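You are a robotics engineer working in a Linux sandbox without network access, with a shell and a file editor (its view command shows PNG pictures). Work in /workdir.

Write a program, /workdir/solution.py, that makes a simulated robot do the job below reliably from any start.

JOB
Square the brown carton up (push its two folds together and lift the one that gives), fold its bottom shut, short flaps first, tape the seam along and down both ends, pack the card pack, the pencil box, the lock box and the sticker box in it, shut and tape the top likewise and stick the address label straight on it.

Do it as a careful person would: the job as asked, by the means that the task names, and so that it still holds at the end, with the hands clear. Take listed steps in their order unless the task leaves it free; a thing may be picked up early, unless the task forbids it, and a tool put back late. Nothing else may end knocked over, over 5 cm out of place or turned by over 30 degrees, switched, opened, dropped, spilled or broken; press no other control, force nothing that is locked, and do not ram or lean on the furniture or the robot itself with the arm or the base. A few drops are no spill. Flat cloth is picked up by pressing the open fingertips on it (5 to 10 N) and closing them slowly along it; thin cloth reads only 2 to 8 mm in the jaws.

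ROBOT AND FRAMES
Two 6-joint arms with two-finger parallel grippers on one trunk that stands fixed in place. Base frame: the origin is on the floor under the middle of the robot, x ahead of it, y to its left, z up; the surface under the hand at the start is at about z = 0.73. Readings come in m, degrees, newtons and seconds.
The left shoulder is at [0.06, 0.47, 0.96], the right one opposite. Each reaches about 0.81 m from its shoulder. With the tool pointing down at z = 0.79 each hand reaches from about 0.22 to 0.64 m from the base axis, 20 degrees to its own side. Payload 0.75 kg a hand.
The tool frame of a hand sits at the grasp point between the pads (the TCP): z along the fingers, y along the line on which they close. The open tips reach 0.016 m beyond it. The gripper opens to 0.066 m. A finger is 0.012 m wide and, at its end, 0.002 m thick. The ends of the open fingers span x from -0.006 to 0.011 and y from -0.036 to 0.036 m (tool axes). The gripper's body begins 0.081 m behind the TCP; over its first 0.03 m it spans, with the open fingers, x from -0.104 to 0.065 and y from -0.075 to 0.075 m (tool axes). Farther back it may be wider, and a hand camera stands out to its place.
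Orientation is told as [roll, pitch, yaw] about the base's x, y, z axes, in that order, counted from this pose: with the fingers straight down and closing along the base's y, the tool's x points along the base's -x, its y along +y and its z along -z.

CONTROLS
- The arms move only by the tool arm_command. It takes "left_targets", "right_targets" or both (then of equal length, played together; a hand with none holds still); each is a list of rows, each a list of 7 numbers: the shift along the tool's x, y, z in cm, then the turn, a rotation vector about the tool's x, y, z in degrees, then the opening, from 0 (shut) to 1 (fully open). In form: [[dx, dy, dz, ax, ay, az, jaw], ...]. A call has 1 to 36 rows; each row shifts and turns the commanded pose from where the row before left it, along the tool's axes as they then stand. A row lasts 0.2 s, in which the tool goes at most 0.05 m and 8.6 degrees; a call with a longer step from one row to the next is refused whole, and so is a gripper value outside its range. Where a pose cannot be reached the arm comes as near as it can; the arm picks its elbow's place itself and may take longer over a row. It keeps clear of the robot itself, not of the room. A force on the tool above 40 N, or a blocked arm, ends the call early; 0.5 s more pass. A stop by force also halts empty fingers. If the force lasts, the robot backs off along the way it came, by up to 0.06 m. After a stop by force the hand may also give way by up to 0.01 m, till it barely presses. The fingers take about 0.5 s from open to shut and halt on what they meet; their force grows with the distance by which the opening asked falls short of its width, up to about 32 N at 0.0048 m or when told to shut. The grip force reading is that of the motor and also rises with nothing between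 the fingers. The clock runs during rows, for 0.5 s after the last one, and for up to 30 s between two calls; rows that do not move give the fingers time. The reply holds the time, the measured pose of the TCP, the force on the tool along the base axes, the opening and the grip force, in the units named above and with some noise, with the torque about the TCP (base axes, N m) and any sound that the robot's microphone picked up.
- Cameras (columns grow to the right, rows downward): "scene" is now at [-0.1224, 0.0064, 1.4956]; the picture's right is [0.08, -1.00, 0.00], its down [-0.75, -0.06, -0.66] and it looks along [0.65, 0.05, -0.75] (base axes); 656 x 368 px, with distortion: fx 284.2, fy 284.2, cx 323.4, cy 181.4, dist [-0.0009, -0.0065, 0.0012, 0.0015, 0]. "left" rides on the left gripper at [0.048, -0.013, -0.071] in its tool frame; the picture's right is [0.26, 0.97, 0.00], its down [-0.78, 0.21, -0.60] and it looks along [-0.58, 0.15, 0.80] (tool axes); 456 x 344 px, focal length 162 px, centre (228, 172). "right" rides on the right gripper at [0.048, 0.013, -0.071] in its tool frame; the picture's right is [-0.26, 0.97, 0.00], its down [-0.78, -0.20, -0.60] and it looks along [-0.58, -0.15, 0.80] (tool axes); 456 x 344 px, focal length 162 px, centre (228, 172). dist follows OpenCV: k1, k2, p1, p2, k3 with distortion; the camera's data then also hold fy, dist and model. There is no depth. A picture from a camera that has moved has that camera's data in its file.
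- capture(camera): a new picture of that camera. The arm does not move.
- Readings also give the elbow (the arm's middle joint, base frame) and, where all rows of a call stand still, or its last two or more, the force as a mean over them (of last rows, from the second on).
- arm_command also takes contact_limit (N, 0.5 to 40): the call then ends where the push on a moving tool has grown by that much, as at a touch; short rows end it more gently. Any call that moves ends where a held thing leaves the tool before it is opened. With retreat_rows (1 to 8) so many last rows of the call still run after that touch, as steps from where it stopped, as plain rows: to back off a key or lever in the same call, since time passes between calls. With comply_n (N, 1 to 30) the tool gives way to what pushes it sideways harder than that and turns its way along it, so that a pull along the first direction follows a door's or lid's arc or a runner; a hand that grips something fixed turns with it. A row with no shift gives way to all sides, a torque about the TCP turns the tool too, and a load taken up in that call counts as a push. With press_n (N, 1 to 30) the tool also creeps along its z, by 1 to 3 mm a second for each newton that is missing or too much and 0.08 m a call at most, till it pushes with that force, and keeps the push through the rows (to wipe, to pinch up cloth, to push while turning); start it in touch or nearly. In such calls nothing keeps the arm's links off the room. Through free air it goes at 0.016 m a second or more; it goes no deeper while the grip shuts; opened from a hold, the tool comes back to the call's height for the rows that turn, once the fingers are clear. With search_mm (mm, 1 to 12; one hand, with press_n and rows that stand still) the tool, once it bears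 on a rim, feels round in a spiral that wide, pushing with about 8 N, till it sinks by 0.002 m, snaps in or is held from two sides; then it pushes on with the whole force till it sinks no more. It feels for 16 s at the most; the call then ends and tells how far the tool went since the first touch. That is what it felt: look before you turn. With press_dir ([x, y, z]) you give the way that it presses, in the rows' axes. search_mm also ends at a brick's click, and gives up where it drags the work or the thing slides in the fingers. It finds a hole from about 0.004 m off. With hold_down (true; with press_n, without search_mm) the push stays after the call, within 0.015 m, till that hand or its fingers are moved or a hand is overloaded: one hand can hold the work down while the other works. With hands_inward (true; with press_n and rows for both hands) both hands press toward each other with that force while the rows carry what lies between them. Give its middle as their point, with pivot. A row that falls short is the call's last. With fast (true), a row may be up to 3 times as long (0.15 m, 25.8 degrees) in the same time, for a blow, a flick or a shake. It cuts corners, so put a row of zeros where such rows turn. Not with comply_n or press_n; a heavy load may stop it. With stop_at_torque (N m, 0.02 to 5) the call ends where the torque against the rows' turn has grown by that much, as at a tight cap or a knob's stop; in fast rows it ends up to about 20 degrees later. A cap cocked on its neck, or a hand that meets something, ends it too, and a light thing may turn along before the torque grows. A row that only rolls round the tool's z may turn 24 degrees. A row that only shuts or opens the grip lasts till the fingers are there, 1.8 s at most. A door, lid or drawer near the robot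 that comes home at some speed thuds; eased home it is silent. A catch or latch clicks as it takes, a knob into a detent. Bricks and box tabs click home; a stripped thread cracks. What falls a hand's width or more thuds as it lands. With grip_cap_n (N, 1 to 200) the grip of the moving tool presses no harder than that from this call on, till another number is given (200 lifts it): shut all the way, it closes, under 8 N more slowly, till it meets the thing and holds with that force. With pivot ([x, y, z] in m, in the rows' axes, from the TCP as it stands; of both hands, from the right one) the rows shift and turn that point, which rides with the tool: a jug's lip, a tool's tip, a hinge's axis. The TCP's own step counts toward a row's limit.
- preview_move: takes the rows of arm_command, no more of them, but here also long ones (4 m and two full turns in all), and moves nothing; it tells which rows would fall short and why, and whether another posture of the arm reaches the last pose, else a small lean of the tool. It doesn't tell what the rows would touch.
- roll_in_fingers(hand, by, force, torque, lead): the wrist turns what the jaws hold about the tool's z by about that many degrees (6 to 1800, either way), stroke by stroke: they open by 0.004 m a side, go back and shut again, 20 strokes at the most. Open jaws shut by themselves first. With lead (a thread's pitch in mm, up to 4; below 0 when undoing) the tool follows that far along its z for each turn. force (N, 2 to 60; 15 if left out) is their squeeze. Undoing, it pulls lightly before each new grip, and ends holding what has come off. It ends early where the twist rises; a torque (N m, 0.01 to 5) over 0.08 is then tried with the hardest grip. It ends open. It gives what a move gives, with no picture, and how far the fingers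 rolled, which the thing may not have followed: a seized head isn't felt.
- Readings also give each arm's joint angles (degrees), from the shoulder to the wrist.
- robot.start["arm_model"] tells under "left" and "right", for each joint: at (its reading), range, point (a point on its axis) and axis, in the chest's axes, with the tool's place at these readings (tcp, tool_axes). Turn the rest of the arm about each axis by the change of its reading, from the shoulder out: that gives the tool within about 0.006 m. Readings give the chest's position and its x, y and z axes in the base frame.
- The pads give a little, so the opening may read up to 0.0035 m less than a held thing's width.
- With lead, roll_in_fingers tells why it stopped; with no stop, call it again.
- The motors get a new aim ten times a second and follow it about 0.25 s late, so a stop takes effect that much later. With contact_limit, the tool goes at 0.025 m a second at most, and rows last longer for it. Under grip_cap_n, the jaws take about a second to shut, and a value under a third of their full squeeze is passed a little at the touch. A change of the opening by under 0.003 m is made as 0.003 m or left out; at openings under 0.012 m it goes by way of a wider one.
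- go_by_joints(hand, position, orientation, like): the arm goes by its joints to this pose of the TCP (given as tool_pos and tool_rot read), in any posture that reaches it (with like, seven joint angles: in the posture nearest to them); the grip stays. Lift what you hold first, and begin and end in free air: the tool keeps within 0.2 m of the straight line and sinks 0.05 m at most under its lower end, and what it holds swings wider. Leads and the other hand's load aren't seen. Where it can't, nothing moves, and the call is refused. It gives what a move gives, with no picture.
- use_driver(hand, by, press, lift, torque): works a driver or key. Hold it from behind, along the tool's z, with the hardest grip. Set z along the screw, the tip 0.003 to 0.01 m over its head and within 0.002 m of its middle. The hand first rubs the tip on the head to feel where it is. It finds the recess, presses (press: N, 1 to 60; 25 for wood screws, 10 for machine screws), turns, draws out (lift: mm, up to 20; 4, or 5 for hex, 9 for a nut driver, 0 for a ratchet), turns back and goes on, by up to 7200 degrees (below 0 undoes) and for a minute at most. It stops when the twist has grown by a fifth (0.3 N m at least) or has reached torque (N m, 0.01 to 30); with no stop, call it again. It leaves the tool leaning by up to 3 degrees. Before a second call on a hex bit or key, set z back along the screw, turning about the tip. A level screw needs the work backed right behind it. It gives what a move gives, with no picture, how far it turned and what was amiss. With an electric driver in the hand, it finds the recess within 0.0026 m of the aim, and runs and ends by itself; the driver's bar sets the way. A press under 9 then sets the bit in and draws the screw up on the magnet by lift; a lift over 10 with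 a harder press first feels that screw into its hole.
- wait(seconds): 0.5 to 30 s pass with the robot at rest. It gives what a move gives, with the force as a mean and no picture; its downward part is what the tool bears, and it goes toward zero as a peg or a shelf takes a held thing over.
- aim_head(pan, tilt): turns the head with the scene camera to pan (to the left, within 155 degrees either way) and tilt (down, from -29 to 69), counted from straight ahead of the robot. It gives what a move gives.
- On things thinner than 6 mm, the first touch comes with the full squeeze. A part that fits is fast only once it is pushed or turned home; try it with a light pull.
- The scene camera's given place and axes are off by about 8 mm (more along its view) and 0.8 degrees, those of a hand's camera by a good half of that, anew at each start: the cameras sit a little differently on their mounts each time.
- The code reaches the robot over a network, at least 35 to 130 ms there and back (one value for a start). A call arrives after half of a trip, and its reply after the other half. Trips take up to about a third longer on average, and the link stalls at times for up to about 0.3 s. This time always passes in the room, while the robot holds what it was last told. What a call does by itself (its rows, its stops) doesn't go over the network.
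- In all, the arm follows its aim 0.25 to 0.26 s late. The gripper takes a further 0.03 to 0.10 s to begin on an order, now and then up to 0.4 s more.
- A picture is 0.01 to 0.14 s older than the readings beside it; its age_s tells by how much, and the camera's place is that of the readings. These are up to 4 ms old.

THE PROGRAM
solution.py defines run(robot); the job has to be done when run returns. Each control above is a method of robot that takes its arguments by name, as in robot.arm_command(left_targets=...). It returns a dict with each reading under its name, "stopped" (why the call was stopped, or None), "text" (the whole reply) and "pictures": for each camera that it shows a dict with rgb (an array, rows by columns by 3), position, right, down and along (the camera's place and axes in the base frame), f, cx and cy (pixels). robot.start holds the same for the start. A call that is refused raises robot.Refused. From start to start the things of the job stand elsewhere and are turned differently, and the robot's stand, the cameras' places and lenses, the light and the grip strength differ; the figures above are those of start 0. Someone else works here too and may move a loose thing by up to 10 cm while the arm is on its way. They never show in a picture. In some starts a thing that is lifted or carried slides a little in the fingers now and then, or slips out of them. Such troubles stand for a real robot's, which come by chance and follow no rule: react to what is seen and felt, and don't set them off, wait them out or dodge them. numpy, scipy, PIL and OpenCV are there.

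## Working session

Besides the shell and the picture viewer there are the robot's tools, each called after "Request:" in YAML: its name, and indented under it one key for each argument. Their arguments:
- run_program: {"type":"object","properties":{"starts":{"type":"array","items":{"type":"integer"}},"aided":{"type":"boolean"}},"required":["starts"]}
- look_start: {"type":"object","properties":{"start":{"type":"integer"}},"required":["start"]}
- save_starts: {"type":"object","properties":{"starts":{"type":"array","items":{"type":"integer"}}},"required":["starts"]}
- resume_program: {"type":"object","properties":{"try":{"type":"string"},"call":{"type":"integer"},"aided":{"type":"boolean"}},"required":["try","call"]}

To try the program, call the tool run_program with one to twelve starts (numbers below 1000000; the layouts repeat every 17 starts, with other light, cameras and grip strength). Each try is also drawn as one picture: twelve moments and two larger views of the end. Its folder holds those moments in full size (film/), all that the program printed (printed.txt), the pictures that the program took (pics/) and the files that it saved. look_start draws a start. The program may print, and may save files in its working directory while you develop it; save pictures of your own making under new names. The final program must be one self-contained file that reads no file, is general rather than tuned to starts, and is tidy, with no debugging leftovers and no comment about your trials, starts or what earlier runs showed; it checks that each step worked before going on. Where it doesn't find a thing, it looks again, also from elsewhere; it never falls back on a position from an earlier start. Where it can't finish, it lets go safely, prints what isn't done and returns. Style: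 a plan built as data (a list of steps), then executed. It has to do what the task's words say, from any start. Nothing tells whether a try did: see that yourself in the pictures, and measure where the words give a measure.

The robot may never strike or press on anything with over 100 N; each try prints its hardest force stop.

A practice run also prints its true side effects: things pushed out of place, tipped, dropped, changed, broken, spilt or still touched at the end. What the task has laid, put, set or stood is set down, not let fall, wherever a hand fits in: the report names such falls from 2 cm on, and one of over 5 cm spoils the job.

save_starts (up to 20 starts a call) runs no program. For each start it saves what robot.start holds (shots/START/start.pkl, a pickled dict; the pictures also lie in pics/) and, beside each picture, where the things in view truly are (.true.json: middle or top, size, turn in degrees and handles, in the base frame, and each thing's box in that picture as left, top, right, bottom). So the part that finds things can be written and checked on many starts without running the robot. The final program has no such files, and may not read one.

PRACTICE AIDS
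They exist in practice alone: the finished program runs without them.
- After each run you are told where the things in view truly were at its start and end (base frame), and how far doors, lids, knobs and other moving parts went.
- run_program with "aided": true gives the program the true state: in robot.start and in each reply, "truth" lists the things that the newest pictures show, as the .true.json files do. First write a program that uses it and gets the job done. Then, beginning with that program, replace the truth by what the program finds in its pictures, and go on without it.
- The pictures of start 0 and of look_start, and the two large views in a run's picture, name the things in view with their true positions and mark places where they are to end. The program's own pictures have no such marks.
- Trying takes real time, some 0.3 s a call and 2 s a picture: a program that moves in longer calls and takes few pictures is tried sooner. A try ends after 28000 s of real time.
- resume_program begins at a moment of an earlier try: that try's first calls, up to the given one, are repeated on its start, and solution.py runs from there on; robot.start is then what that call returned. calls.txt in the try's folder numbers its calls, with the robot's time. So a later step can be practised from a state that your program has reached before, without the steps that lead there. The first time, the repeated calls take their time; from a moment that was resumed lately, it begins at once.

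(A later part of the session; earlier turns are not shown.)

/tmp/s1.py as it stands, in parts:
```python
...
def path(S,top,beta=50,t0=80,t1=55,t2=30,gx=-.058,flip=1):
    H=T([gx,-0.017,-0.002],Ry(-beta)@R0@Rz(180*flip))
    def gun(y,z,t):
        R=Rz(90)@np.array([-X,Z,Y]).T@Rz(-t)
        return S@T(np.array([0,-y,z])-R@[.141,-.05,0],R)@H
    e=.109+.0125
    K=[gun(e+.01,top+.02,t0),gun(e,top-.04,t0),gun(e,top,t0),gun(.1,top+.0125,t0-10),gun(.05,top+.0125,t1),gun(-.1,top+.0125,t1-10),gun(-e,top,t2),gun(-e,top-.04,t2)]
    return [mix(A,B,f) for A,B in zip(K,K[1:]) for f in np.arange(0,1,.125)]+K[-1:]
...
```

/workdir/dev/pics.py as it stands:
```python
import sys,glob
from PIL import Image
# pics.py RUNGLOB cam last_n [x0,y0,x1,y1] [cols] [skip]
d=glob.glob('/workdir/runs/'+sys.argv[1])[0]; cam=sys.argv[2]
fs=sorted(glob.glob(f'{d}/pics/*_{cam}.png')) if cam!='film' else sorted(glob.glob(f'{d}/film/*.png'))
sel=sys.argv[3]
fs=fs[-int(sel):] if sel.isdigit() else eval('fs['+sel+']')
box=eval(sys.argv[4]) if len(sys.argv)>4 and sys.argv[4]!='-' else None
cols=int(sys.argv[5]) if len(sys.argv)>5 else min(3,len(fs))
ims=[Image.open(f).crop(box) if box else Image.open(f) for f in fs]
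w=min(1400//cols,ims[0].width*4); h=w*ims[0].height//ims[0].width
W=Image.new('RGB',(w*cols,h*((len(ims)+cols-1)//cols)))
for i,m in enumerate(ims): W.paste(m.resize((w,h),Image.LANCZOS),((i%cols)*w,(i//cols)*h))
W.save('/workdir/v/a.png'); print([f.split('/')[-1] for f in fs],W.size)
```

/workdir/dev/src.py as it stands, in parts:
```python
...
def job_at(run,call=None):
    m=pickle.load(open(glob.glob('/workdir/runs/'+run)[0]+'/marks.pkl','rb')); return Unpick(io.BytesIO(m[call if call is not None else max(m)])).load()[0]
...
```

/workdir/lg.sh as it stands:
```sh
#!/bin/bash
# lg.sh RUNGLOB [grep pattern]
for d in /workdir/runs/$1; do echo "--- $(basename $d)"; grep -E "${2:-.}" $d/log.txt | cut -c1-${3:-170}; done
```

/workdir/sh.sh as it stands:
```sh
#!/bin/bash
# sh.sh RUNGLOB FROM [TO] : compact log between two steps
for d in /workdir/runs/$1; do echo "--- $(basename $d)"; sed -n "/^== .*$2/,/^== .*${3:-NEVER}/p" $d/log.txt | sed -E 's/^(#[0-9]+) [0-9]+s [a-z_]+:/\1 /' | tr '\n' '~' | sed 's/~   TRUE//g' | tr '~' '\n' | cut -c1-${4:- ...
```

```bash
cd /workdir && cut -c1-150 runs/112_start43/log.txt | head -36; python3 dev/pics.py '112_start43' scene 'slice(2,10)' '(270,90,470,290)' 4
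```

```text
== 142 [9] tape the bottom
#143 308s tape:travel r 491,-175,1136 e -2,1,1 F -7,-3,-7 g 21.8 | 
#147 311s tape:move r 483,-163,1061 e 0,-1,-2 F 8,4,-2 g 21.8 | 
#148 311s brace:move l 336,-85,913 e 15,-9,48 F 4,-4,25 g 2.6 | 
#150 F14 ask 4.0 f 1.2 g 21.8 est 4,-121,10 |roller -2,-122,13 t 81 gz 0,1 c 364,-105,61 
#152 F14 ask 5.0 f 2.8 g 22.2 est 0,-119,12 |roller -4,-122,13 t 78 gz 2,1 c 364,-105,61 
#154 F14 ask 6.0 f 4.9 g 23.5 est -3,-126,12 |roller -6,-121,13 t 77 gz 2,1 c 364,-105,61 rip
#156 F-7 ask 6.5 f 6.1 g 24.2 est 2,-129,-2 |roller -8,-122,0 t 81 gz 1,2 c 364,-105,61 rip
#158 F14 ask 6.4 f 5.6 g 24.9 est -0,-131,11 |roller -15,-123,13 t 81 gz -1,4 c 364,-105,61 
#160 F14 ask 7.4 f 7.6 g 26.2 est 2,-135,17 |roller -19,-123,19 t 81 gz -4,5 c 363,-105,61 
#162 F36 ask 7.9 f 6.5 g 27.9 est 0,-138,34 |roller -30,-123,36 t 81 gz -7,8 c 363,-105,61 
#164 F36 ask 8.9 f 9.4 g 29.9 est 1,-130,38 |roller -25,-124,41 t 82 gz -9,8 c 360,-106,59 
#165 325s tape:move r 383,-110,1117 e 1,-1,14 F 4,4,5 g 21.8 | snap, rip, rip
#166 326s brace:move l 335,-84,913 e 19,-5,43 F 4,-2,20 g 3.3 | 
#168 T-99 ask 4.0 f 2.9 g 21.8 est -2,-96,64 |roller -18,-106,61 t 55 gz 3,3 c 361,-105,59 rip
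#170 T-81 ask 5.0 f 8.9 g 22.0 est -8,-95,61 |roller -22,-106,61 t 52 gz 3,3 c 361,-105,59 
#172 T-63 ask 4.7 f 6.1 g 22.9 est -1,-74,67 |roller -13,-82,63 t 49 gz 2,2 c 361,-105,59 
#174 T-63 ask 5.7 f 11.7 g 23.1 est 2,-62,68 |roller -10,-67,63 t 53 gz 4,1 c 361,-105,59 
#176 T-45 ask 3.8 f 5.1 g 23.1 est 3,-36,68 |roller -10,-42,63 t 54 gz 5,0 c 361,-105,59 
#178 T-45 ask 4.8 f 6.5 g 23.1 est 3,-36,68 |roller -12,-41,63 t 55 gz 4,1 c 361,-105,59 
#180 T-45 ask 5.8 f 6.1 g 23.1 est 2,-39,68 |roller -12,-44,63 t 54 gz 4,0 c 361,-105,59 
#182 T-45 ask 6.8 f 8.5 g 23.1 est -0,-41,68 |roller -12,-47,63 t 54 gz 4,0 c 361,-105,59 
#184 T-27 ask 6.8 f 10.9 g 23.3 est -3,-35,68 |roller -16,-40,63 t 53 gz 5,-0 c 361,-105,59 
#185 340s hold_down:move l 342,-18,913 e 2,1,-0 F -0,1,4 g 8.1 | 
#186 342s hold_down:move l 342,-16,910 e 12,-8,34 F 1,-3,21 g 3.3 | 
#188 T-9 ask 4.0 f 5.3 g 23.3 est -1,-11,68 |roller -14,-15,63 t 53 gz -0,0 c 365,-106,54 
#190 T-9 ask 5.0 f 7.0 g 23.3 est -1,-9,68 |roller -14,-12,63 t 53 gz 1,-0 c 365,-106,54 
#192 T-9 ask 5.9 f 9.8 g 23.3 est -1,-9,68 |roller -14,-12,63 t 53 gz 1,-0 c 365,-106,54 
#194 T9 ask 5.1 f 8.3 g 23.3 est -0,8,68 |roller -16,3,62 t 52 gz 0,0 c 365,-106,54 
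#196 T27 ask 5.2 f 8.0 g 23.3 est 0,26,68 |roller -17,21,63 t 52 gz 0,0 c 365,-106,54 
#198 T45 ask 5.5 f 8.4 g 23.3 est -1,45,67 |roller -20,39,63 t 49 gz 1,-0 c 365,-106,54 
#200 T63 ask 5.6 f 8.1 g 23.3 est -1,63,67 |roller -24,58,62 t 46 gz 1,-0 c 365,-106,54 snap
#202 T81 ask 5.8 f 8.9 g 23.5 est -1,80,67 |roller -27,74,62 t 43 gz -0,1 c 365,-106,54 
#204 T99 ask 5.6 f 8.5 g 23.5 est -1,99,66 |roller -29,94,62 t 40 gz -0,1 c 365,-106,54 
#205 356s tape:move r 121,39,1018 e -2,-1,0 F -1,2,-2 g 22.0 | 
#206 359s hold_down:move l 333,-74,917 e 1,-0,3 F -2,1,4 g 7.9 | 
['176_scene.png', '180_scene.png', '182_scene.png', '184_scene.png', '186_scene.png', '188_scene.png', '190_scene.png', '192_scene.png'] (1400, 700)
```

View /workdir/v/a.png

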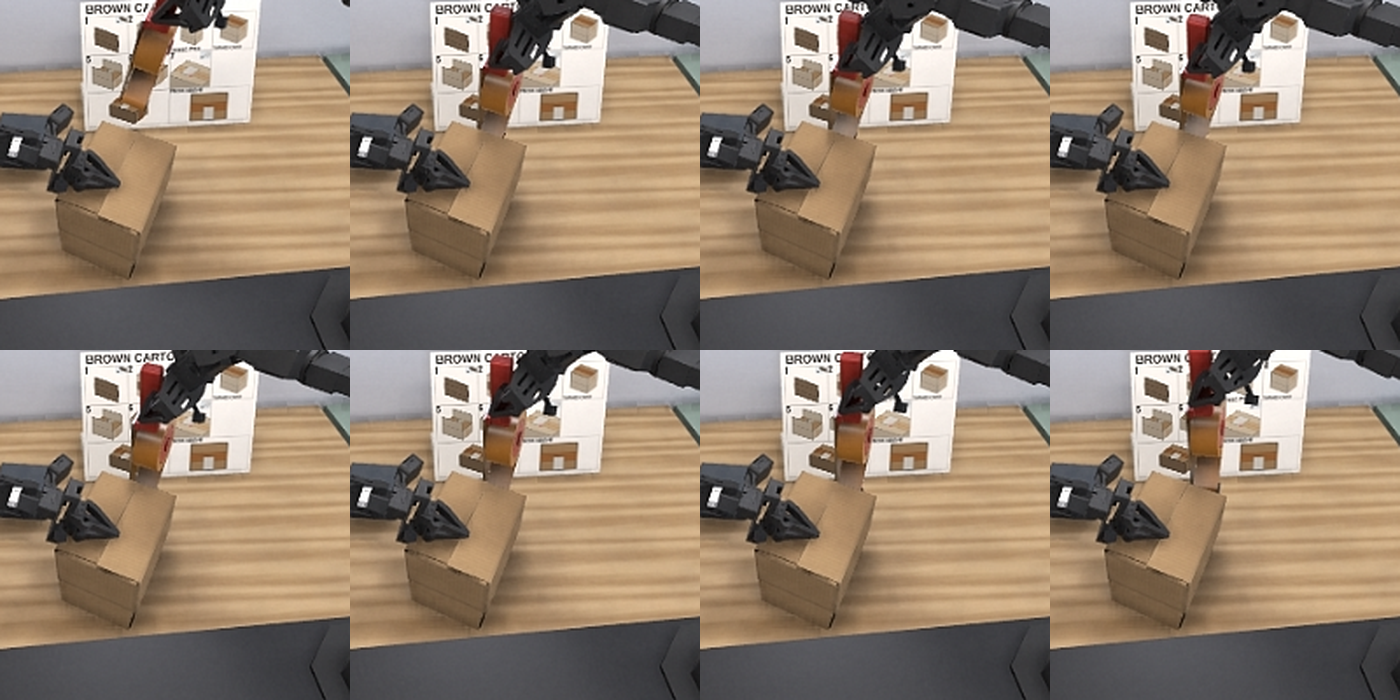

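```bash
cd /workdir && ./lg.sh '111_*' ' [TN]-?[0-9]+ ask' 90 | awk '{ if ($1=="---") printf "\n%s ", $2; else printf "%s:%.0f/%.1f%s ", $2,$6,$8-21.8,($11==""?"":"*")}' | cut -c1-400 | grep -v start43; ./lg.sh '111_*' '^== .*tape the bottom' | tr '\n' ' '; python3 - <<'E'
import sys; sys.path.insert(0,'/workdir/dev')
from src import *
print([(r[-2:],job_at(os.path.basename(r)).chosen['working'].round(2).tolist()) for r in sorted(glob.glob('/workdir/runs/111_*'))])
E
```

```text
111_start34 T-99:2/-0.1 T-99:5/0.2* T-81:9/0.2* T-63:5/0.2 T-63:5/0.2 T-63:7/0.2 T-63:10/0.2 T-45:9/0.2* T-27:3/0.2* T-9:6/0.2* T9:7/0.2* T27:5/0.2* T45:6/0.2* T63:6/0.2* T81:6/0.2* T99:6/0.2* N36:3/0.2* N14:4/0.2* N-7:3/0.6 N-7:8/1.0 
111_start35 
111_start36 T-99:2/0.2* T-81:8/0.2 T-63:9/0.2* T-45:6/0.2* T-27:6/0.2* T-9:7/0.2 T-9:10/0.2 T9:7/0.2* T27:6/0.2* T45:6/0.2* T63:6/0.2* T81:6/0.2* T99:5/0.2* N36:1/0.2 N36:2/0.2 N36:4/0.2* N14:3/0.8 N14:7/2.1 N14:9/2.7 N-7:5/2.7 N-7:7/2.7* T-99:2/-0.1* T-81:9/0.2 T-63:9/0.2* T-45:5/0.2* T-27:6/0.2* T-9:7/0.2* T9:6/0.2* T27:6/0.2* T45:5/0.2* T63:6/0.2* T81:5/0.2* T99:6/0.2* N36:1/-0.1 N36:2/0.2 N36:
111_start37 T-99:2/-0.1* T-81:10/0.0* T-63:6/0.0* T-45:5/0.0* T-27:7/0.0* T-9:7/0.0* T9:6/0.0* T27:5/0.0* T45:5/0.0* T63:5/0.0* T81:6/0.0* T99:7/0.0* N36:1/-0.1 N36:2/-0.1* N14:2/0.1 N14:6/0.4* N-7:4/0.9 N-7:7/1.8 N-7:9/2.5 
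111_start39 T-99:3/0.0* T-81:11/0.0* T-63:8/0.0* T-45:7/0.0* T-27:7/0.0* T-9:10/0.0* T9:8/0.0* T27:7/0.0* T45:8/0.0* T63:8/0.0* T81:7/0.0* T99:7/0.0* N36:1/0.0 N36:4/0.0* N14:4/0.1* N-7:4/0.6 N-7:8/1.7 N-7:10/2.4 
111_start40 T-99:2/-0.1 T-99:6/-0.1* T-81:8/-0.1 T-63:9/-0.1* T-45:6/-0.1* T-27:5/-0.1* T-9:7/-0.1* T9:5/-0.1* T27:6/-0.1* T45:6/-0.1* T63:6/-0.1* T81:5/-0.1* T99:7/-0.1* N36:2/-0.1 N36:3/0.2 N36:7/0.2* N14:3/0.2 N14:5/0.2 N14:6/0.2 N14:6/0.6 N14:8/1.4 N-7:9/1.4* 
111_start41 T-99:2/0.1 T-99:4/0.1* T-81:7/0.1 T-81:9/0.1 T-63:10/0.3* T-45:6/0.3* T-27:6/0.3* T-9:5/0.3* T9:6/0.3* T27:6/0.3* T45:6/0.3* T63:6/0.3* T81:6/0.3* T99:6/0.3 T99:8/0.3* N36:2/0.1 N36:3/0.5 N36:6/1.4* N14:6/2.1 N14:9/2.4 N-7:4/2.4* T-99:4/0.1* T-81:8/0.1 T-63:9/0.1* T-45:6/0.1* T-27:4/0.1* T-9:7/0.1 T-9:8/0.1 T9:8/0.1* T27:5/0.1* T45:6/0.1* T63:6/0.1* T81:5/0.1* T99:7/0.1* N36:2/0.1 N36:
111_start42 T-99:4/0.0* T-81:11/0.0* T-63:7/0.0* T-45:6/0.0* T-27:7/0.0* T-9:8/0.0* T9:7/0.0* T27:7/0.0* T45:6/0.0* T63:7/0.0* T81:7/0.0* T99:7/0.0* N36:3/0.0 N36:3/0.0 N36:5/0.3* N14:4/0.3 N14:5/0.6* N-7:5/0.6 N-7:5/1.3 N-7:10/2.0 T-99:-1/0.0 T-99:8/0.0* T-81:8/0.0* T-63:3/0.0* T-45:5/0.0* T-27:6/0.0* T-9:6/0.0* T9:6/0.0* T27:6/0.0* T45:5/0.0* T63:6/0.0* T81:6/0.0* T99:5/0.0* N36:1/0.0 N36:3/0.0 
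111_start44 
111_start45 T-99:3/0.0* T-81:10/0.2 T-63:7/0.2* T-45:7/0.2* T-27:7/0.2* T-9:9/0.2* T9:8/0.2* T27:7/0.2* T45:7/0.2* T63:7/0.2* T81:6/0.2* T99:6/0.2* N36:1/0.0 N36:4/0.2* N14:4/0.3* N-7:4/0.9 N-7:10/1.1 T-99:2/0.0* T-81:7/0.0 T-81:8/0.0 T-63:7/0.0* T-45:7/0.0* T-27:6/0.0* T-9:7/0.0* T9:5/0.0* T27:6/0.0* T45:5/0.0* T63:6/0.0* T81:6/0.0* T99:0/0.2* N36:1/0.0 N36:2/0.2 N36:5/0.3* N14:4/0.5* N-7:4/1.1* 
111_start46 T-99:1/-0.2 T-99:3/-0.2* T-81:9/-0.2* T-63:4/-0.2* T-45:5/-0.2* T-27:7/-0.2* T-9:4/-0.2* T9:5/-0.2* T27:6/-0.2* T45:7/-0.2* T63:5/-0.2* T81:6/-0.2* T99:6/-0.2* N36:2/-0.2* N14:2/0.1* N-7:4/0.4 N-7:8/1.0 T-99:4/0.1* T-81:10/0.1 T-63:10/0.1* T-45:5/0.1* T-27:6/0.1* T-9:9/0.1 T9:9/0.1* T27:7/0.1* T45:8/0.1* T63:7/0.1* T81:7/0.1* T99:6/0.1* N36:2/0.1 N36:3/0.1 N36:5/0.4* N14:4/0.4 N14:5/0.
--- 111_start34 == 136 [9] tape the bottom --- 111_start35 --- 111_start36 == 141 [9] tape the bottom --- 111_start37 == 126 [9] tape the bottom --- 111_start39 == 130 [9] tape the bottom --- 111_start40 == 157 [9] tape the bottom --- 111_start41 == 161 [9] tape the bottom --- 111_start42 == 145 [9] tape the bottom --- 111_start43 == 142 [9] tape the bottom == 222 [9] tape the bottom == 302 [9] tape the bottom --- 111_start44 --- 111_start45 == 128 [9] tape the bottom --- 111_start46 == 153 [9] tape the bottom [('34', [0.37, -0.07, 60.0]), ('35', [0.38, -0.1, 60.0]), ('36', [0.4, -0.12, 50.0]), ('37', [0.37, -0.12, 45.0]), ('39', [0.38, -0.12, 55.0]), ('40', [0.37, -0.1, 55.0]), ('41', [0.37, -0.12, 55.0]), ('42', [0.41, -0.1, 50.0]), ('43', [0.37, -0.1, 60.0]), ('44', [0.37, -0.1, 50.0]), ('45', [0.37, -0.08, 45.0]), ('46', [0.37, -0.08, 60.0])]
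```

```bash
cd /workdir; ls; wc -l src/*.py; cat src/76_tape.py
```

```text
__pycache__
dev
go.sh
last.sh
lg.sh
mk.sh
pics
rs.sh
runs
sh.sh
shots
show.py
solution.py
src
start0
tl.sh
tools_m.py
v
   143 src/10_geometry.py
    90 src/20_arm.py
   249 src/30_vision.py
   260 src/40_things.py
    55 src/45_carton.py
   282 src/50_hands.py
    49 src/55_survey.py
    96 src/60_holds.py
    70 src/62_sketches.py
   129 src/65_job.py
   204 src/70_boxes.py
   132 src/72_erect.py
   143 src/74_fold.py
   196 src/76_tape.py
    80 src/77_turn.py
   115 src/80_label.py
    90 src/90_plan.py
  2383 total
# ---------------------------------------------------------------- taping

GUN_WEIGHT, GUN_MIDDLE = 4.0, np.array([0.03, -0.01, 0])
ROLLING_FORCE, HARDEST_ROLLING, END_WALL = 5.8, 8.5, HALF_LONG + BOARD
Face = namedtuple("Face", "normal level along raises")  # raises: the handle's angle at places along the face
FAR_WALL = Face(-Y, END_WALL, Z, ((0, 0.04), (81, 77)))
TOP = Face(Z, LID, Y, ((-0.1, 0.03, 0.1), (56, 52, 40)))
NEAR_WALL = Face(Y, END_WALL, Z, ((-0.01, 0.04), (36, 31)))
SEAM, TAIL = np.linspace(-0.099, 0.099, 12), LID - np.array([0.013, 0.035, 0.056])


def hold_gun(job, hold):
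    job.gun_hold = hold
    job.hands.load["right"] = Load(GUN_WEIGHT, app(inv(hold), GUN_MIDDLE), app(inv(hold), GUN_POINTS))


def lying_grip(hands, spot):
    """The grip on the lying gun that keeps the wrist farthest from its stops."""
    grips = {roll: raised(on_table(spot), GUN_HEIGHT) @ gun_grip(roll) for roll in (0, 3, -3, 6, -6)}
    spare = lambda grip: min(8, *(hands.spare("right", raised(grip, up)) for up in (0, 0.04, 0.08)))
    return grips[max(grips, key=lambda roll: spare(grips[roll]) - 0.3 * abs(roll))]


def take_gun(job):
    hands = job.hands
    if hands.load["right"].weight:
        return
    for _ in range(4):
        spot = job.spots["gun"] if "gun" in job.spots else job.look_for("gun", "right")
        hands.travel({"right": raised(lying_grip(hands, spot), 0.075)}, {"right": 1})
        if np.linalg.norm((job.look_for("gun", "right") - spot)[:2]) > 0.015:
            continue
        grip = lying_grip(hands, job.spots["gun"])
        hands.move({"right": raised(grip, 0.045)}, step=0.02)
        hands.settle("right")
        hands.move({"right": grip}, step=0.012)
        hands.grip({"right": 0})
        if abs(hands.gap("right") - HANDLE[1][1]) < 0.003:
            hold_gun(job, GUN_HANGING)
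            job.gun_home = job.spots["gun"] if job.gun_home is None else job.gun_home
            with suppress(Slipped):
                hands.move({"right": raised(grip, 0.08)}, step=0.012)
                return job.note("gun", None)
        hands.grip({"right": 1})
        hands.move({"right": raised(grip, 0.075)}, step=0.02)
    raise Trouble("the tape gun would not be gripped")


def put_gun_back(job):
    hands = job.hands
    take_gun(job)
    grip = lying_grip(hands, job.gun_home)
    hands.travel({"right": raised(grip, 0.1)})
    hands.settle("right", within=0.003)
    hands.move({"right": raised(grip, 0.012)}, step=0.012)
    hands.load["right"] = NO_LOAD
    hands.move({"right": pressing("right", grip, -2 * Z)}, step=0.005)
    hands.grip({"right": 1})
    hands.move({"right": raised(grip, 0.075)}, step=0.02)
    job.note("gun", job.gun_home)
    job.look_for("gun", "right")


def see_gun_in_hand(job):
    hands = job.hands
    views = [hands.view(name) for name in ("right", "scene")]
    hold = lambda values: nudged(job.gun_hold, values)
    fit = Fit(views, lambda values: roll_shape(hands.at("right") @ inv(hold(values))), np.zeros(6), [0.005, 0.001, 0.005, 1, 8, 1])
    if fit.score < 0.35:
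        raise Trouble("the tape gun does not sit in the hand as it should")
    hold_gun(job, hold(fit.values))


class Roller:
    """Rolls the gun over the carton with a steady force, which the wrist's moment tells."""

    def __init__(self, job):
        self.hands, self.place, self.seat = job.hands, place_of(job.carton), job.gun_hold
        self.gap, self.face, self.steer = job.hands.gap("right"), FAR_WALL, np.zeros(3)

    def moment(self):
        arm = self.hands.at("right")[:3, :3] @ self.hands.load["right"].middle
        return (self.hands.moment("right") - np.cross(arm, -GUN_WEIGHT * Z)) @ self.place[:3, 0]

    def hold(self):
        """Under load the handle turns between the fingers, and prises them apart."""
        turn = np.interp(self.hands.gap("right") - self.gap, (0, 0.0012, 0.0035, 0.006), (0, 7, 13.5, 19))
        return T(self.seat[:3, 3], rotm(Ry(-24) @ Z * turn * (1 if self.face is NEAR_WALL else -1)) @ self.seat[:3, :3])

    def middle(self):
        return app(inv(self.place) @ self.hands.at("right") @ inv(self.hold()), ROLLER)

    def force(self):
        return self.moment() / np.cross(self.middle() - app(inv(self.place), self.hands.at("right")[:3, 3]), self.face.normal)[0]

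    def off(self):
        return self.middle() @ self.face.normal - self.face.level - ROLLER_RADIUS

    def pose(self, face, station, off, more=0.0):
        """The hand's pose with the roller this far off a face and the handle raised so much more than usual."""
        x, y, z = (face.level + ROLLER_RADIUS + off) * face.normal + station * face.along + self.steer
        return gun_at(self.place, y, z, np.interp(station, *face.raises) + more, x) @ self.hold()

    def press(self, station, force, aside=0.0):
        face = self.face
        push, roller = -force * self.place[:3, :3] @ face.normal, app(inv(self.hold()), ROLLER)
        pose = self.pose(face, station, np.clip(self.off(), -0.014, 0.02))
        self.hands.move({"right": pressing("right", pose, push, roller)}, step=0.008, turn=4)
        miss = (station * face.along + aside * X - self.middle()) * (1 - np.abs(face.normal))
        self.steer = np.clip(self.steer + 0.4 * miss, -0.01, 0.01)

    def roll(self, face, stations, aside=0.0):
        """Presses on at each station until tape is heard to come off the roll; tells where it was."""
        self.face, self.steer, asked, laid = face, self.steer * X, 4.0, []
        for station in stations:
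            since = len(self.hands.heard)
            for _ in range(8):
                self.press(station, asked, aside)
                felt, ripped = self.force(), "rip" in self.hands.heard[since:]
                asked = np.clip(asked + np.clip(0.6 * ((ROLLING_FORCE if ripped else HARDEST_ROLLING) - felt), -2, 1), 3, 11)
                if self.off() < -0.016:
                    raise Trouble("the carton has given way under the roller")
                if ripped or felt > HARDEST_ROLLING - 1:
                    break
            laid.append(ripped)
        self.steer = self.steer * X
        return laid


def brace(job, x, y, face):
    """The left hand holds the carton down, and against the roller's push on this face."""
    place = place_of(job.carton)
    job.hands.move({"left": pressing("left", holding(place, x, y), 2.5 * place[:3, :3] @ face.normal - 16 * Z)}, step=0.01)


def tape(job):
    hands = job.hands
    if not job.held_shut:
        hands.travel({"left": holding(place_of(job.carton), -0.018, 0.04, 0.03)}, {"left": AJAR})
    hands.travel({"right": raised(Roller(job).pose(FAR_WALL, TAIL[1], 0.025), 0.08)})
    see_gun_in_hand(job)
    if not job.see_carton(shift=0.006, flaps=1):
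        job.find_carton()
    if not job.held_shut or apart(hands.at("left"), holding(place_of(job.carton), -0.018, 0.04))[0] > 0.018:
        hold_down(job, -0.018, 0.04)
    job.held_shut = True
    roller = Roller(job)
    hands.move({"right": [raised(roller.pose(FAR_WALL, TAIL[1], 0.025), 0.08), roller.pose(FAR_WALL, TAIL[1], 0.012)]}, step=0.02)
    hands.settle("right", within=0.003)
    brace(job, -0.018, 0.04, FAR_WALL)
    roller.roll(FAR_WALL, TAIL[[1, 2, 1, 0]])
    hands.move({"right": [roller.pose(FAR_WALL, TAIL[0], 0.012), roller.pose(FAR_WALL, LID + 0.022, 0.01), roller.pose(TOP, SEAM[0], 0.008)]}, step=0.01, turn=4)
    brace(job, -0.018, 0.04, TOP)
    roller.roll(TOP, SEAM[:5])
    hold_down(job, 0.052, 0.06)
    roller.roll(TOP, SEAM[5:])
    hands.move({"right": [roller.pose(TOP, END_WALL, 0.005), roller.pose(NEAR_WALL, LID + 0.016, 0.008), roller.pose(NEAR_WALL, TAIL[0], 0.01)]}, step=0.01, turn=4)
    hold_down(job, 0.0, 0.04)
    brace(job, 0.0, 0.04, NEAR_WALL)
    roller.roll(NEAR_WALL, TAIL)
    hands.move({"right": [roller.pose(NEAR_WALL, TAIL[1], 0.025, 10), roller.pose(NEAR_WALL, LID + 0.08, 0.03, 25)]}, step=0.012)
    job.held_shut, job.taped, job.maybe = False, True, []
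    hands.move({"left": holding(place_of(job.carton), 0.01, 0.04, 0.06)})
    hands.rest("left")


def bare_spots(views, place, face, stations):
    """How many places along a face are seen, and in no picture redder or glossier than the card beside them."""
    middles = face.level * face.normal + np.outer(stations, face.along)
    points = app(place, middles[:, None] + np.outer((-0.046, -0.012, 0.012, 0.046), X))
    seen, taped = np.zeros((2, len(stations)), bool)
    for view in views:
        if unit(app(inv(place), view.place[:3, 3]) - middles.mean(0)) @ face.normal > 0.25:
            pixels = view.pixels(points)
            free = view.sample(view.free, pixels) > 0.9
            shown = free[:, 1:3].all(1) & free[:, ::3].any(1)
            tones, beside = view.sample(view.tones, pixels), free[:, ::3, None] + 1e-6
            lighter, redder, _ = (tones[:, 1:3].mean(1) - (tones[:, ::3] * beside).sum(1) / beside.sum(1)).T
            seen, taped = seen | shown, taped | shown & (redder + lighter.clip(0) > 0.1)
            print("   red", view.name, face.normal, np.where(shown, redder + lighter.clip(0), np.nan).round(2)) if shown.any() else 0
    return int((seen & ~taped).sum())


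def check_tape(job):
    hands, place = job.hands, place_of(job.carton)
    hands.look_at("right", app(place, [0, -END_WALL, TAIL[1]]), -place[:3, 1])
    views = [hands.view(name) for name in ("scene", *SIDE)]
    if not job.fit_carton(views, flaps=0.5):
        raise Trouble("the carton is not where it was")
    tail = LID - np.array([0.012, 0.03, 0.048])
    bare = [bare_spots(views, place_of(job.carton), *strip) for strip in ((FAR_WALL, tail), (TOP, 0.96 * SEAM), (NEAR_WALL, tail))]
    hands.rest("right")
    if any(bare):
        raise Trouble(f"the strip has bare places (far end, seam, near end: {bare})")
```

```bash
cd /workdir; cat dev/b2.py; cat dev/wrap.py; cat go.sh rs.sh; ./sh.sh '111_start43' 'tape the bottom' 'NEVER' 150 | head -70
```

```text
_press=Roller.press
def press(s,station,force,aside=0.0):
    out=sys.stdout; sys.stdout=io.StringIO(); n=len(s.hands.heard)
    try: _press(s,station,force,aside)
    finally: txt=sys.stdout.getvalue(); sys.stdout=out
    tr=''; heard=s.hands.heard[n:].strip()
    if TRUTH==True or TRUTH=='rip' and (heard or s.force()>HARDEST_ROLLING-1):
        LOG.capture(camera='scene')
        if 'red tape gun' in LOG.fresh: tr=gun_state(JOB[0]).split(' H')[0]+' c '+f0(spot_of(true_place(JOB[0]))*[1000,1000,1])
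    print(f"#{LOG.n} {'FTN'[int(s.face.normal[1])+1]}{station*1000:.0f} ask {force:.1f} f {s.force():.1f} g {s.hands.gap('right')*1000:.1f} est {f0(s.middle()*1000)} {tr} {heard}", *[l for l in txt.split('\n') if 'STOP' in l or 'SHORT' in l])
Roller.press=press; TRUTH='rip'


# ======================= dev only
import pickle, time, base64, sys, traceback
np.set_printoptions(precision=3, suppress=True, linewidth=190)
class Log:
    def __init__(s, robot):
        s.robot = robot; s.Refused = robot.Refused; s.start = robot.start; s.t0 = time.time(); s.n = 0; s.truth = {}; s.fresh = {}
        s.items = [('start', {}, s.strip(robot.start))]; s.marks = {}
    def strip(s, r):
        if 'truth' in r: s.fresh = {t['name']: t for t in r['truth']}; s.truth.update(s.fresh)
        r = dict(r); r['pictures'] = {c: {k: v for k, v in p.items() if k != 'rgb'} for c, p in r.get('pictures', {}).items()}
        return r
    def __getattr__(s, n):
        def f(**k):
            r = getattr(s.robot, n)(**k); s.n += 1; s.items.append((n, k, s.strip(r)))
            if r.get('stopped'): print('   STOP', r['stopped'][:110])
            for key in r:
                if 'out of reach' in key: print('   SHORT', key[:12], str(r[key])[:150])
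            return r
        return f
f0 = lambda v: ','.join(f'{x:.0f}' for x in v)
_play = Hands.play
def play(s, paths, jaws=None, **o):
    n = len(s.heard); ok = _play(s, paths, jaws, **o); fr = sys._getframe(1)
    while fr.f_code.co_name in ('move', 'grip', 'settle', 'travel', 'rest', '<lambda>', '<dictcomp>'): last = fr.f_code.co_name; fr = fr.f_back
    print(f"#{LOG.n} {s.reading['t']:.0f}s {fr.f_code.co_name}:{sys._getframe(1).f_code.co_name}", *(f"{h[0]} {f0(s.at(h)[:3,3]*1000)} e {f0((s.at(h)-s.aim[h])[:3,3]*1000)} F {f0(s.reading[h+'_ft_force'])} g {s.gap(h)*1000:.1f} |" for h in paths), s.heard[n:].strip())
    if sys._getframe(1).f_code.co_name in PROBE: probe()
    LOG.items.append(('joints', {}, {h: (sys._getframe(1).f_code.co_name, joints_for(h, s.sent[h])[0], joints_for(h, s.read(h))[0], joints_for(h, s.aim[h])[0] - s.offsets[h], s.heading[h].copy(), s.trim[h].copy()) for h in paths} | {'pictures': {}}))
    return ok
Hands.play = play
def mark(job, step=None):
    h = job.hands; r = h.robot; h.robot = None
    f = io.BytesIO(); Pick(f).dump((job, step, LOG.n, LOG.truth)); LOG.marks[LOG.n] = f.getvalue(); h.robot = r
import io
class Pick(pickle.Pickler):
    def persistent_id(s, o): return o.__name__ if isinstance(o, type) and globals().get(o.__name__) is o else None
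class Unpick(pickle.Unpickler):
    def persistent_load(s, n): return globals()[n]
JOB = [None]
def true_gun(job):
    from scipy.optimize import least_squares
    g = LOG.fresh['red tape gun']; d = np.subtract(g['handles'][0], g['centre']); guess = (job.hands.at('right') @ inv(job.gun_hold))[:3, :3]
    def res(v):
        R = rotm(v) @ guess
        return np.r_[(R @ [-.0937, -.017, 0] - d) * 1000, wrap(np.degrees(np.arctan2(R[1, 0], R[0, 0])) - g['yaw']) * np.hypot(R[0, 0], R[1, 0]) * 2, (np.degrees(np.arccos(R[2, 2])) - g['tilt']) * 2, v * .05]
    return T(g['centre'], rotm(least_squares(res, np.zeros(3)).x) @ guess)
LASTP = [None]
def true_place(job):
    own = place_of(job.carton); F = LOG.fresh; g = lambda n: np.array(F['brown carton ' + n]['centre'])
    side = 'top' if job.carton.height == ON_BOTTOM else 'bottom'; a, b = f'front {side} flap', f'back {side} flap'
    if all('brown carton ' + n in F and F['brown carton ' + n]['now'] > 80 for n in (a, b)):
        d = g(a) - g(b); LASTP[0] = T([*(g(a) + g(b))[:2] / 2, own[2, 3]], Rz(job.carton.spot[2] + wrap(np.degrees(np.arctan2(d[1], d[0])) - job.carton.spot[2], 180)))
    if 'brown carton inside' in F:
        c = F['brown carton inside']; LASTP[0] = T([*c['top'][:2], own[2, 3]], Rz(job.carton.spot[2] + wrap(c['yaw'] + 90 - job.carton.spot[2], 180)))
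    return own if LASTP[0] is None else LASTP[0]
def gun_state(job):
    G = true_gun(job); H = inv(G) @ job.hands.at('right'); L = inv(true_place(job)) @ G
    return f"|roller {f0(app(L, ROLLER) * 1000)} t {np.degrees(np.arctan2(-L[2, 0], -L[1, 0])):.0f} gz {f0(np.degrees(L[1:3, 2]))} H {f0(H[:3, 3] * 1000)} {f0(rotv(H[:3, :3] @ Rz(180) @ DOWN))} M {job.hands.moment('right') @ place_of(job.carton)[:3, 0]:.2f}"
def state(tag=''):
    o = []
    for n, t in LOG.fresh.items():
        if 'now' in t:
            if 'flap' in n and abs(t['now']) < 1.5 or ('back wall' in n or 'right wall' in n) and 'brown carton left wall' in LOG.fresh: continue
            o.append(''.join(w[0] for w in n.split()[2:]).upper() + f"={t['now']:.0f}")
    g = lambda n: np.array(LOG.fresh['brown carton ' + n]['centre'])
    for a, b, turn in (('left wall', 'right wall', -90), ('left top flap', 'right top flap', -90), ('left bottom flap', 'right bottom flap', -90)):
        if all('brown carton ' + n in LOG.fresh for n in (a, b)):
            d = g(a) - g(b); o.append(f"at {f0((g(a)+g(b))*500)} yaw {wrap(np.degrees(np.arctan2(d[1],d[0]))+turn-45,180)+45:.0f}"); break
    if JOB[0] and JOB[0].hands.load['right'].weight > 2 and 'red tape gun' in LOG.fresh: o.append(gun_state(JOB[0]))
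    print('   TRUE', tag, ' '.join(sorted(o)))
PROBE = set(); STOP = None; INIT = None
def probe(tag=''):
    LOG.capture(camera='scene'); state(tag)
_move = Hands.move
def move(s, *a, **k):
    _move(s, *a, **k)
    if sys._getframe(1).f_code.co_name in PROBE: probe()
Hands.move = move
class Halt(Exception): pass
def traced(k, step):
    def action(job):
        mark(job, k); JOB[0] = job
        if STOP and step.name.startswith(STOP): raise Halt()
        print(f'== {LOG.n} [{k}] {step.name}')
        try: step.action(job)
        except (ArithmeticError, LookupError, ValueError): traceback.print_exc(file=sys.stdout); raise
        if 'label' in step.name: print('   LABEL', {k: v for k, v in LOG.truth.get('address label', {}).items() if k in ('centre', 'yaw', 'tilt')})
        if k == 1: print('   chosen', {n: v.round(3).tolist() for n, v in job.chosen.items()})
        if job.carton: probe(); c = job.carton; print('   OWN at', f0(np.array(c.spot) * [1000, 1000, 1]), 'skew', round(c.skew), 'flaps', f0(c.flaps))
    return step._replace(action=action)
PLAN = [traced(k, step) for k, step in enumerate(PLAN)]
_run = run
def resumed(robot):
    job, step, LOG.n, LOG.truth = Unpick(io.BytesIO(base64.b64decode(min(INIT, key=lambda e: abs(e[0] - robot.start['t']) if 't' in robot.start else np.abs(np.subtract(e[2], robot.start['pictures']['scene']['position'])).sum())[1]))).load(); job.hands.robot = robot; JOB[0] = job; job.hands.__dict__.setdefault("adrift", set()); job.__dict__.setdefault("maybe", []); job.__dict__.setdefault("label_yaw", None); job.__dict__.setdefault("carried", None); [job.__dict__.setdefault(k, False) for k in ("held_shut", "creased", "taped")]
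    if 'body' in globals(): body(job)
    else: carry_out(job, step)
def run(robot):
    global LOG
    LOG = Log(robot); out = sys.stdout; sys.stdout = open('log.txt', 'w', buffering=1)
    try: (resumed if INIT else _run)(LOG)
    except Halt: pass
    except Exception: traceback.print_exc(file=sys.stdout)
    finally:
        pickle.dump(LOG.items, open('log.pkl', 'wb')); pickle.dump(LOG.marks, open('marks.pkl', 'wb')); print('real', round(time.time() - LOG.t0)); sys.stdout.close(); sys.stdout = out
def once(*names):
    """dev: no second try of these steps"""
    def guard(step):
        def action(job):
            try: step.action(job)
            except Trouble as t: print('Trouble', t); probe(); raise Halt()
        return step._replace(action=action)
    PLAN[:] = [guard(s) if any(s.name.startswith(n) for n in names) else s for s in PLAN]

_recover = recover
def recover(job):
    probe('at trouble'); _recover(job); probe('recovered')
    if job.carton: c = job.carton; print('   OWN at', f0(np.array(c.spot) * [1000, 1000, 1]), 'skew', round(c.skew), 'flaps', f0(c.flaps), c.height, c.lying)
#!/bin/bash
cd /workdir; echo "$1" > /tmp/opt.py; ./mk.sh /tmp/opt.py
#!/bin/bash
# rs.sh "RUN:CALL RUN:CALL ..." [python lines] : build solution.py with the jobs of those step marks; prints the calls to resume from
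cd /workdir; echo "$2" > /tmp/opt.py; ./mk.sh /tmp/opt.py
python3 - <<PY
import pickle,base64,glob,io,sys
import solution as S
out=[]
for e in "$1".split():
    run,n=e.split(':'); n=int(n); d=glob.glob('runs/'+run)[0]; M=pickle.load(open(d+'/marks.pkl','rb'))
    job=S.Unpick(io.BytesIO(M[n])).load()[0]; first=min(M)
    L=[i for i in pickle.load(open(d+'/log.pkl','rb')) if i[0] not in('joints','start')]
    t=[r['t'] for _,_,r in L[:n-first] if 't' in r]; t=t[-1] if t else job.hands.reading['t']
    print(d,n,'t',t); out.append((t,base64.b64encode(M[n]).decode(),[list(r['pictures']['scene']['position']) for _,_,r in L if 'scene' in r['pictures']][-1]))
open('solution.py','a').write('\nINIT=%r\n'%out)
PY
--- 111_start43
== 142 [9] tape the bottom
#143 travel r 491,-176,1136 e -2,1,1 F -7,-4,-8 g 21.8 | 
#147 move r 484,-164,1062 e 0,-1,-1 F 8,4,-2 g 21.8 | 
#148 move l 336,-85,913 e 15,-9,48 F 3,-4,25 g 2.4 | 
#149 F14 ask 4.0 f 1.6 g 21.8 est 3,-121,10  
#150 F14 ask 5.0 f 3.2 g 22.2 est 0,-119,12  rip
#151 F-7 ask 6.0 f 3.7 g 23.3 est 1,-125,-3  
#152 F-7 ask 7.0 f 7.4 g 24.2 est 0,-128,-5  
#153 F-7 ask 7.7 f 7.7 g 25.5 est 1,-132,-6  
#154 F14 ask 8.1 f 7.6 g 27.7 est 1,-137,11  
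#155 F36 ask 8.7 f 8.4 g 30.4 est 1,-128,32  
#156 move r 384,-111,1117 e 2,-1,14 F 4,4,5 g 21.8 | snap, rip
#157 move l 335,-84,914 e 20,-4,43 F 4,-4,19 g 3.7 | 
#158 T-99 ask 4.0 f 4.2 g 21.8 est -3,-94,65  rip
#159 T-81 ask 5.0 f 8.5 g 22.0 est -8,-94,62  
#160 T-63 ask 4.9 f 6.5 g 22.7 est -3,-73,66  
#161 T-63 ask 5.9 f 10.9 g 22.7 est 3,-56,66  
#162 T-45 ask 4.5 f 4.8 g 22.7 est 3,-38,67  
#163 T-45 ask 5.5 f 8.1 g 22.7 est 3,-38,66  
#164 T-27 ask 5.7 f 8.7 g 22.7 est -2,-28,66  
#165 move l 341,-18,914 e 0,1,0 F 0,-1,4 g 8.1 | 
#166 move l 341,-17,911 e 10,-8,35 F 1,-2,20 g 3.5 | 
#167 T-9 ask 4.0 f 5.9 g 22.9 est -2,-14,68  
#168 T-9 ask 5.0 f 9.5 g 22.9 est -2,-10,68  
#169 T9 ask 4.4 f 7.0 g 22.9 est -1,10,68  
#170 T9 ask 5.3 f 9.7 g 22.9 est 0,12,67  
#171 T27 ask 4.5 f 7.1 g 22.9 est 0,27,67  
#172 T27 ask 5.4 f 9.7 g 22.9 est 0,27,67  
#173 T45 ask 4.7 f 6.4 g 23.1 est -1,43,68  snap
#174 T45 ask 5.7 f 10.0 g 23.3 est -1,46,67  
#175 T63 ask 4.8 f 7.3 g 23.3 est 1,64,66  
#176 T63 ask 5.5 f 8.9 g 23.3 est 1,64,66  
#177 T81 ask 5.3 f 7.9 g 23.3 est -1,81,66  
#178 T99 ask 5.6 f 8.8 g 23.5 est -1,97,66  
#179 move r 120,39,1018 e -3,-1,0 F -0,1,-1 g 22.0 | 
#180 move l 331,-76,925 e -1,-2,11 F -6,7,10 g 6.6 | 
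#181 move l 332,-74,913 e 8,-11,43 F -2,-0,24 g 2.9 | 
#182 move l 332,-73,912 e 16,-10,50 F 2,-2,28 g 1.3 | 
#183 N36 ask 4.0 f 2.5 g 22.0 est 0,133,38  rip
#184 N14 ask 5.0 f 1.2 g 23.3 est 4,138,-2  
#185 N14 ask 6.0 f 6.1 g 24.0 est 1,138,15  
#186 N14 ask 7.0 f 7.0 g 24.6 est 3,139,17  
#187 N14 ask 7.9 f 7.8 g 25.5 est 2,142,15  
#188 N-7 ask 8.3 f 5.5 g 26.4 est -1,144,-4  
#189 N-7 ask 9.3 f 8.9 g 27.5 est 1,146,-8  
#190 move r 160,13,1157 e -2,1,-4 F -0,-0,-8 g 23.5 | snap
#191 move l 339,-66,968 e 1,-1,-5 F 0,-2,-3 g 8.4 | 
#192 travel l 349,358,993 e 3,-2,-1 F 5,-2,0 g 8.4 |   FBF=78 LW=88 |roller -19,112,141 t 45 gz 4,1 H -69,-20,-12 -4,-48,9 M 0.32
   OWN at 364,-107,61 skew -1 flaps 90,90,90,90
== 193 [10] put the gun back
#195 travel r 366,-612,856 e -0,-2,-1 F 3,-3,-6 g 22.0 | 
#196 move r 363,-612,769 e -3,-2,-0 F -4,1,1 g 22.0 | 
#197 move r 363,-612,753 e -3,-3,-2 F -3,2,3 g 22.0 | 
#198 grip r 363,-613,753 e -2,-4,-2 F -2,1,2 g 65.8 | 
#199 move r 364,-613,830 e -3,-3,-2 F -1,0,-5 g 65.8 |   BBF=78 LBF=89 LW=88
   OWN at 364,-107,61 skew -1 flaps 90,90,90,90
== 202 [11] check the bottom's strip
#203 travel r 573,-198,941 e -3,1,1 F -11,-3,-2 g 0.0 | 
   red right [-0. -1. -0.] [0.   0.27 0.27]
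   red scene [0. 0. 1.] [ 0.01  0.22  0.29  0.12  0.    0.    0.    0.   -0.01  0.   -0.    0.02]
   red right [0. 0. 1.] [ 0.05 -0.02  0.03  0.16  0.28  0.26  0.08  0.04  0.03  0.03  0.04  0.04]
   red scene [0. 1. 0.] [0.19 0.12 0.01]
#207 travel r 346,-362,995 e -1,-1,1 F 4,1,2 g 0.0 | 
Trouble in the step 'check the bottom's strip': the strip has bare places (far end, seam, near end: [1, 7, 1]) at trouble BBF=78 FBF=78 LBF=89 LW=88 R
   OWN at 359,-99,59 skew -2 flaps 90,90,90,90 0.122 False
== 212 [8] take the tape gun
#213 travel r 378,-606,831 e -2,0,-1 F 0,-0,2 g 66.0 | 
#216 move r 377,-606,801 e -3,1,-1 F 0,-1,3 g 66.0 | 
#217 settle r 377,-607,800 e -3,-0,-2 F -3,2,1 g 66.0 | 
```

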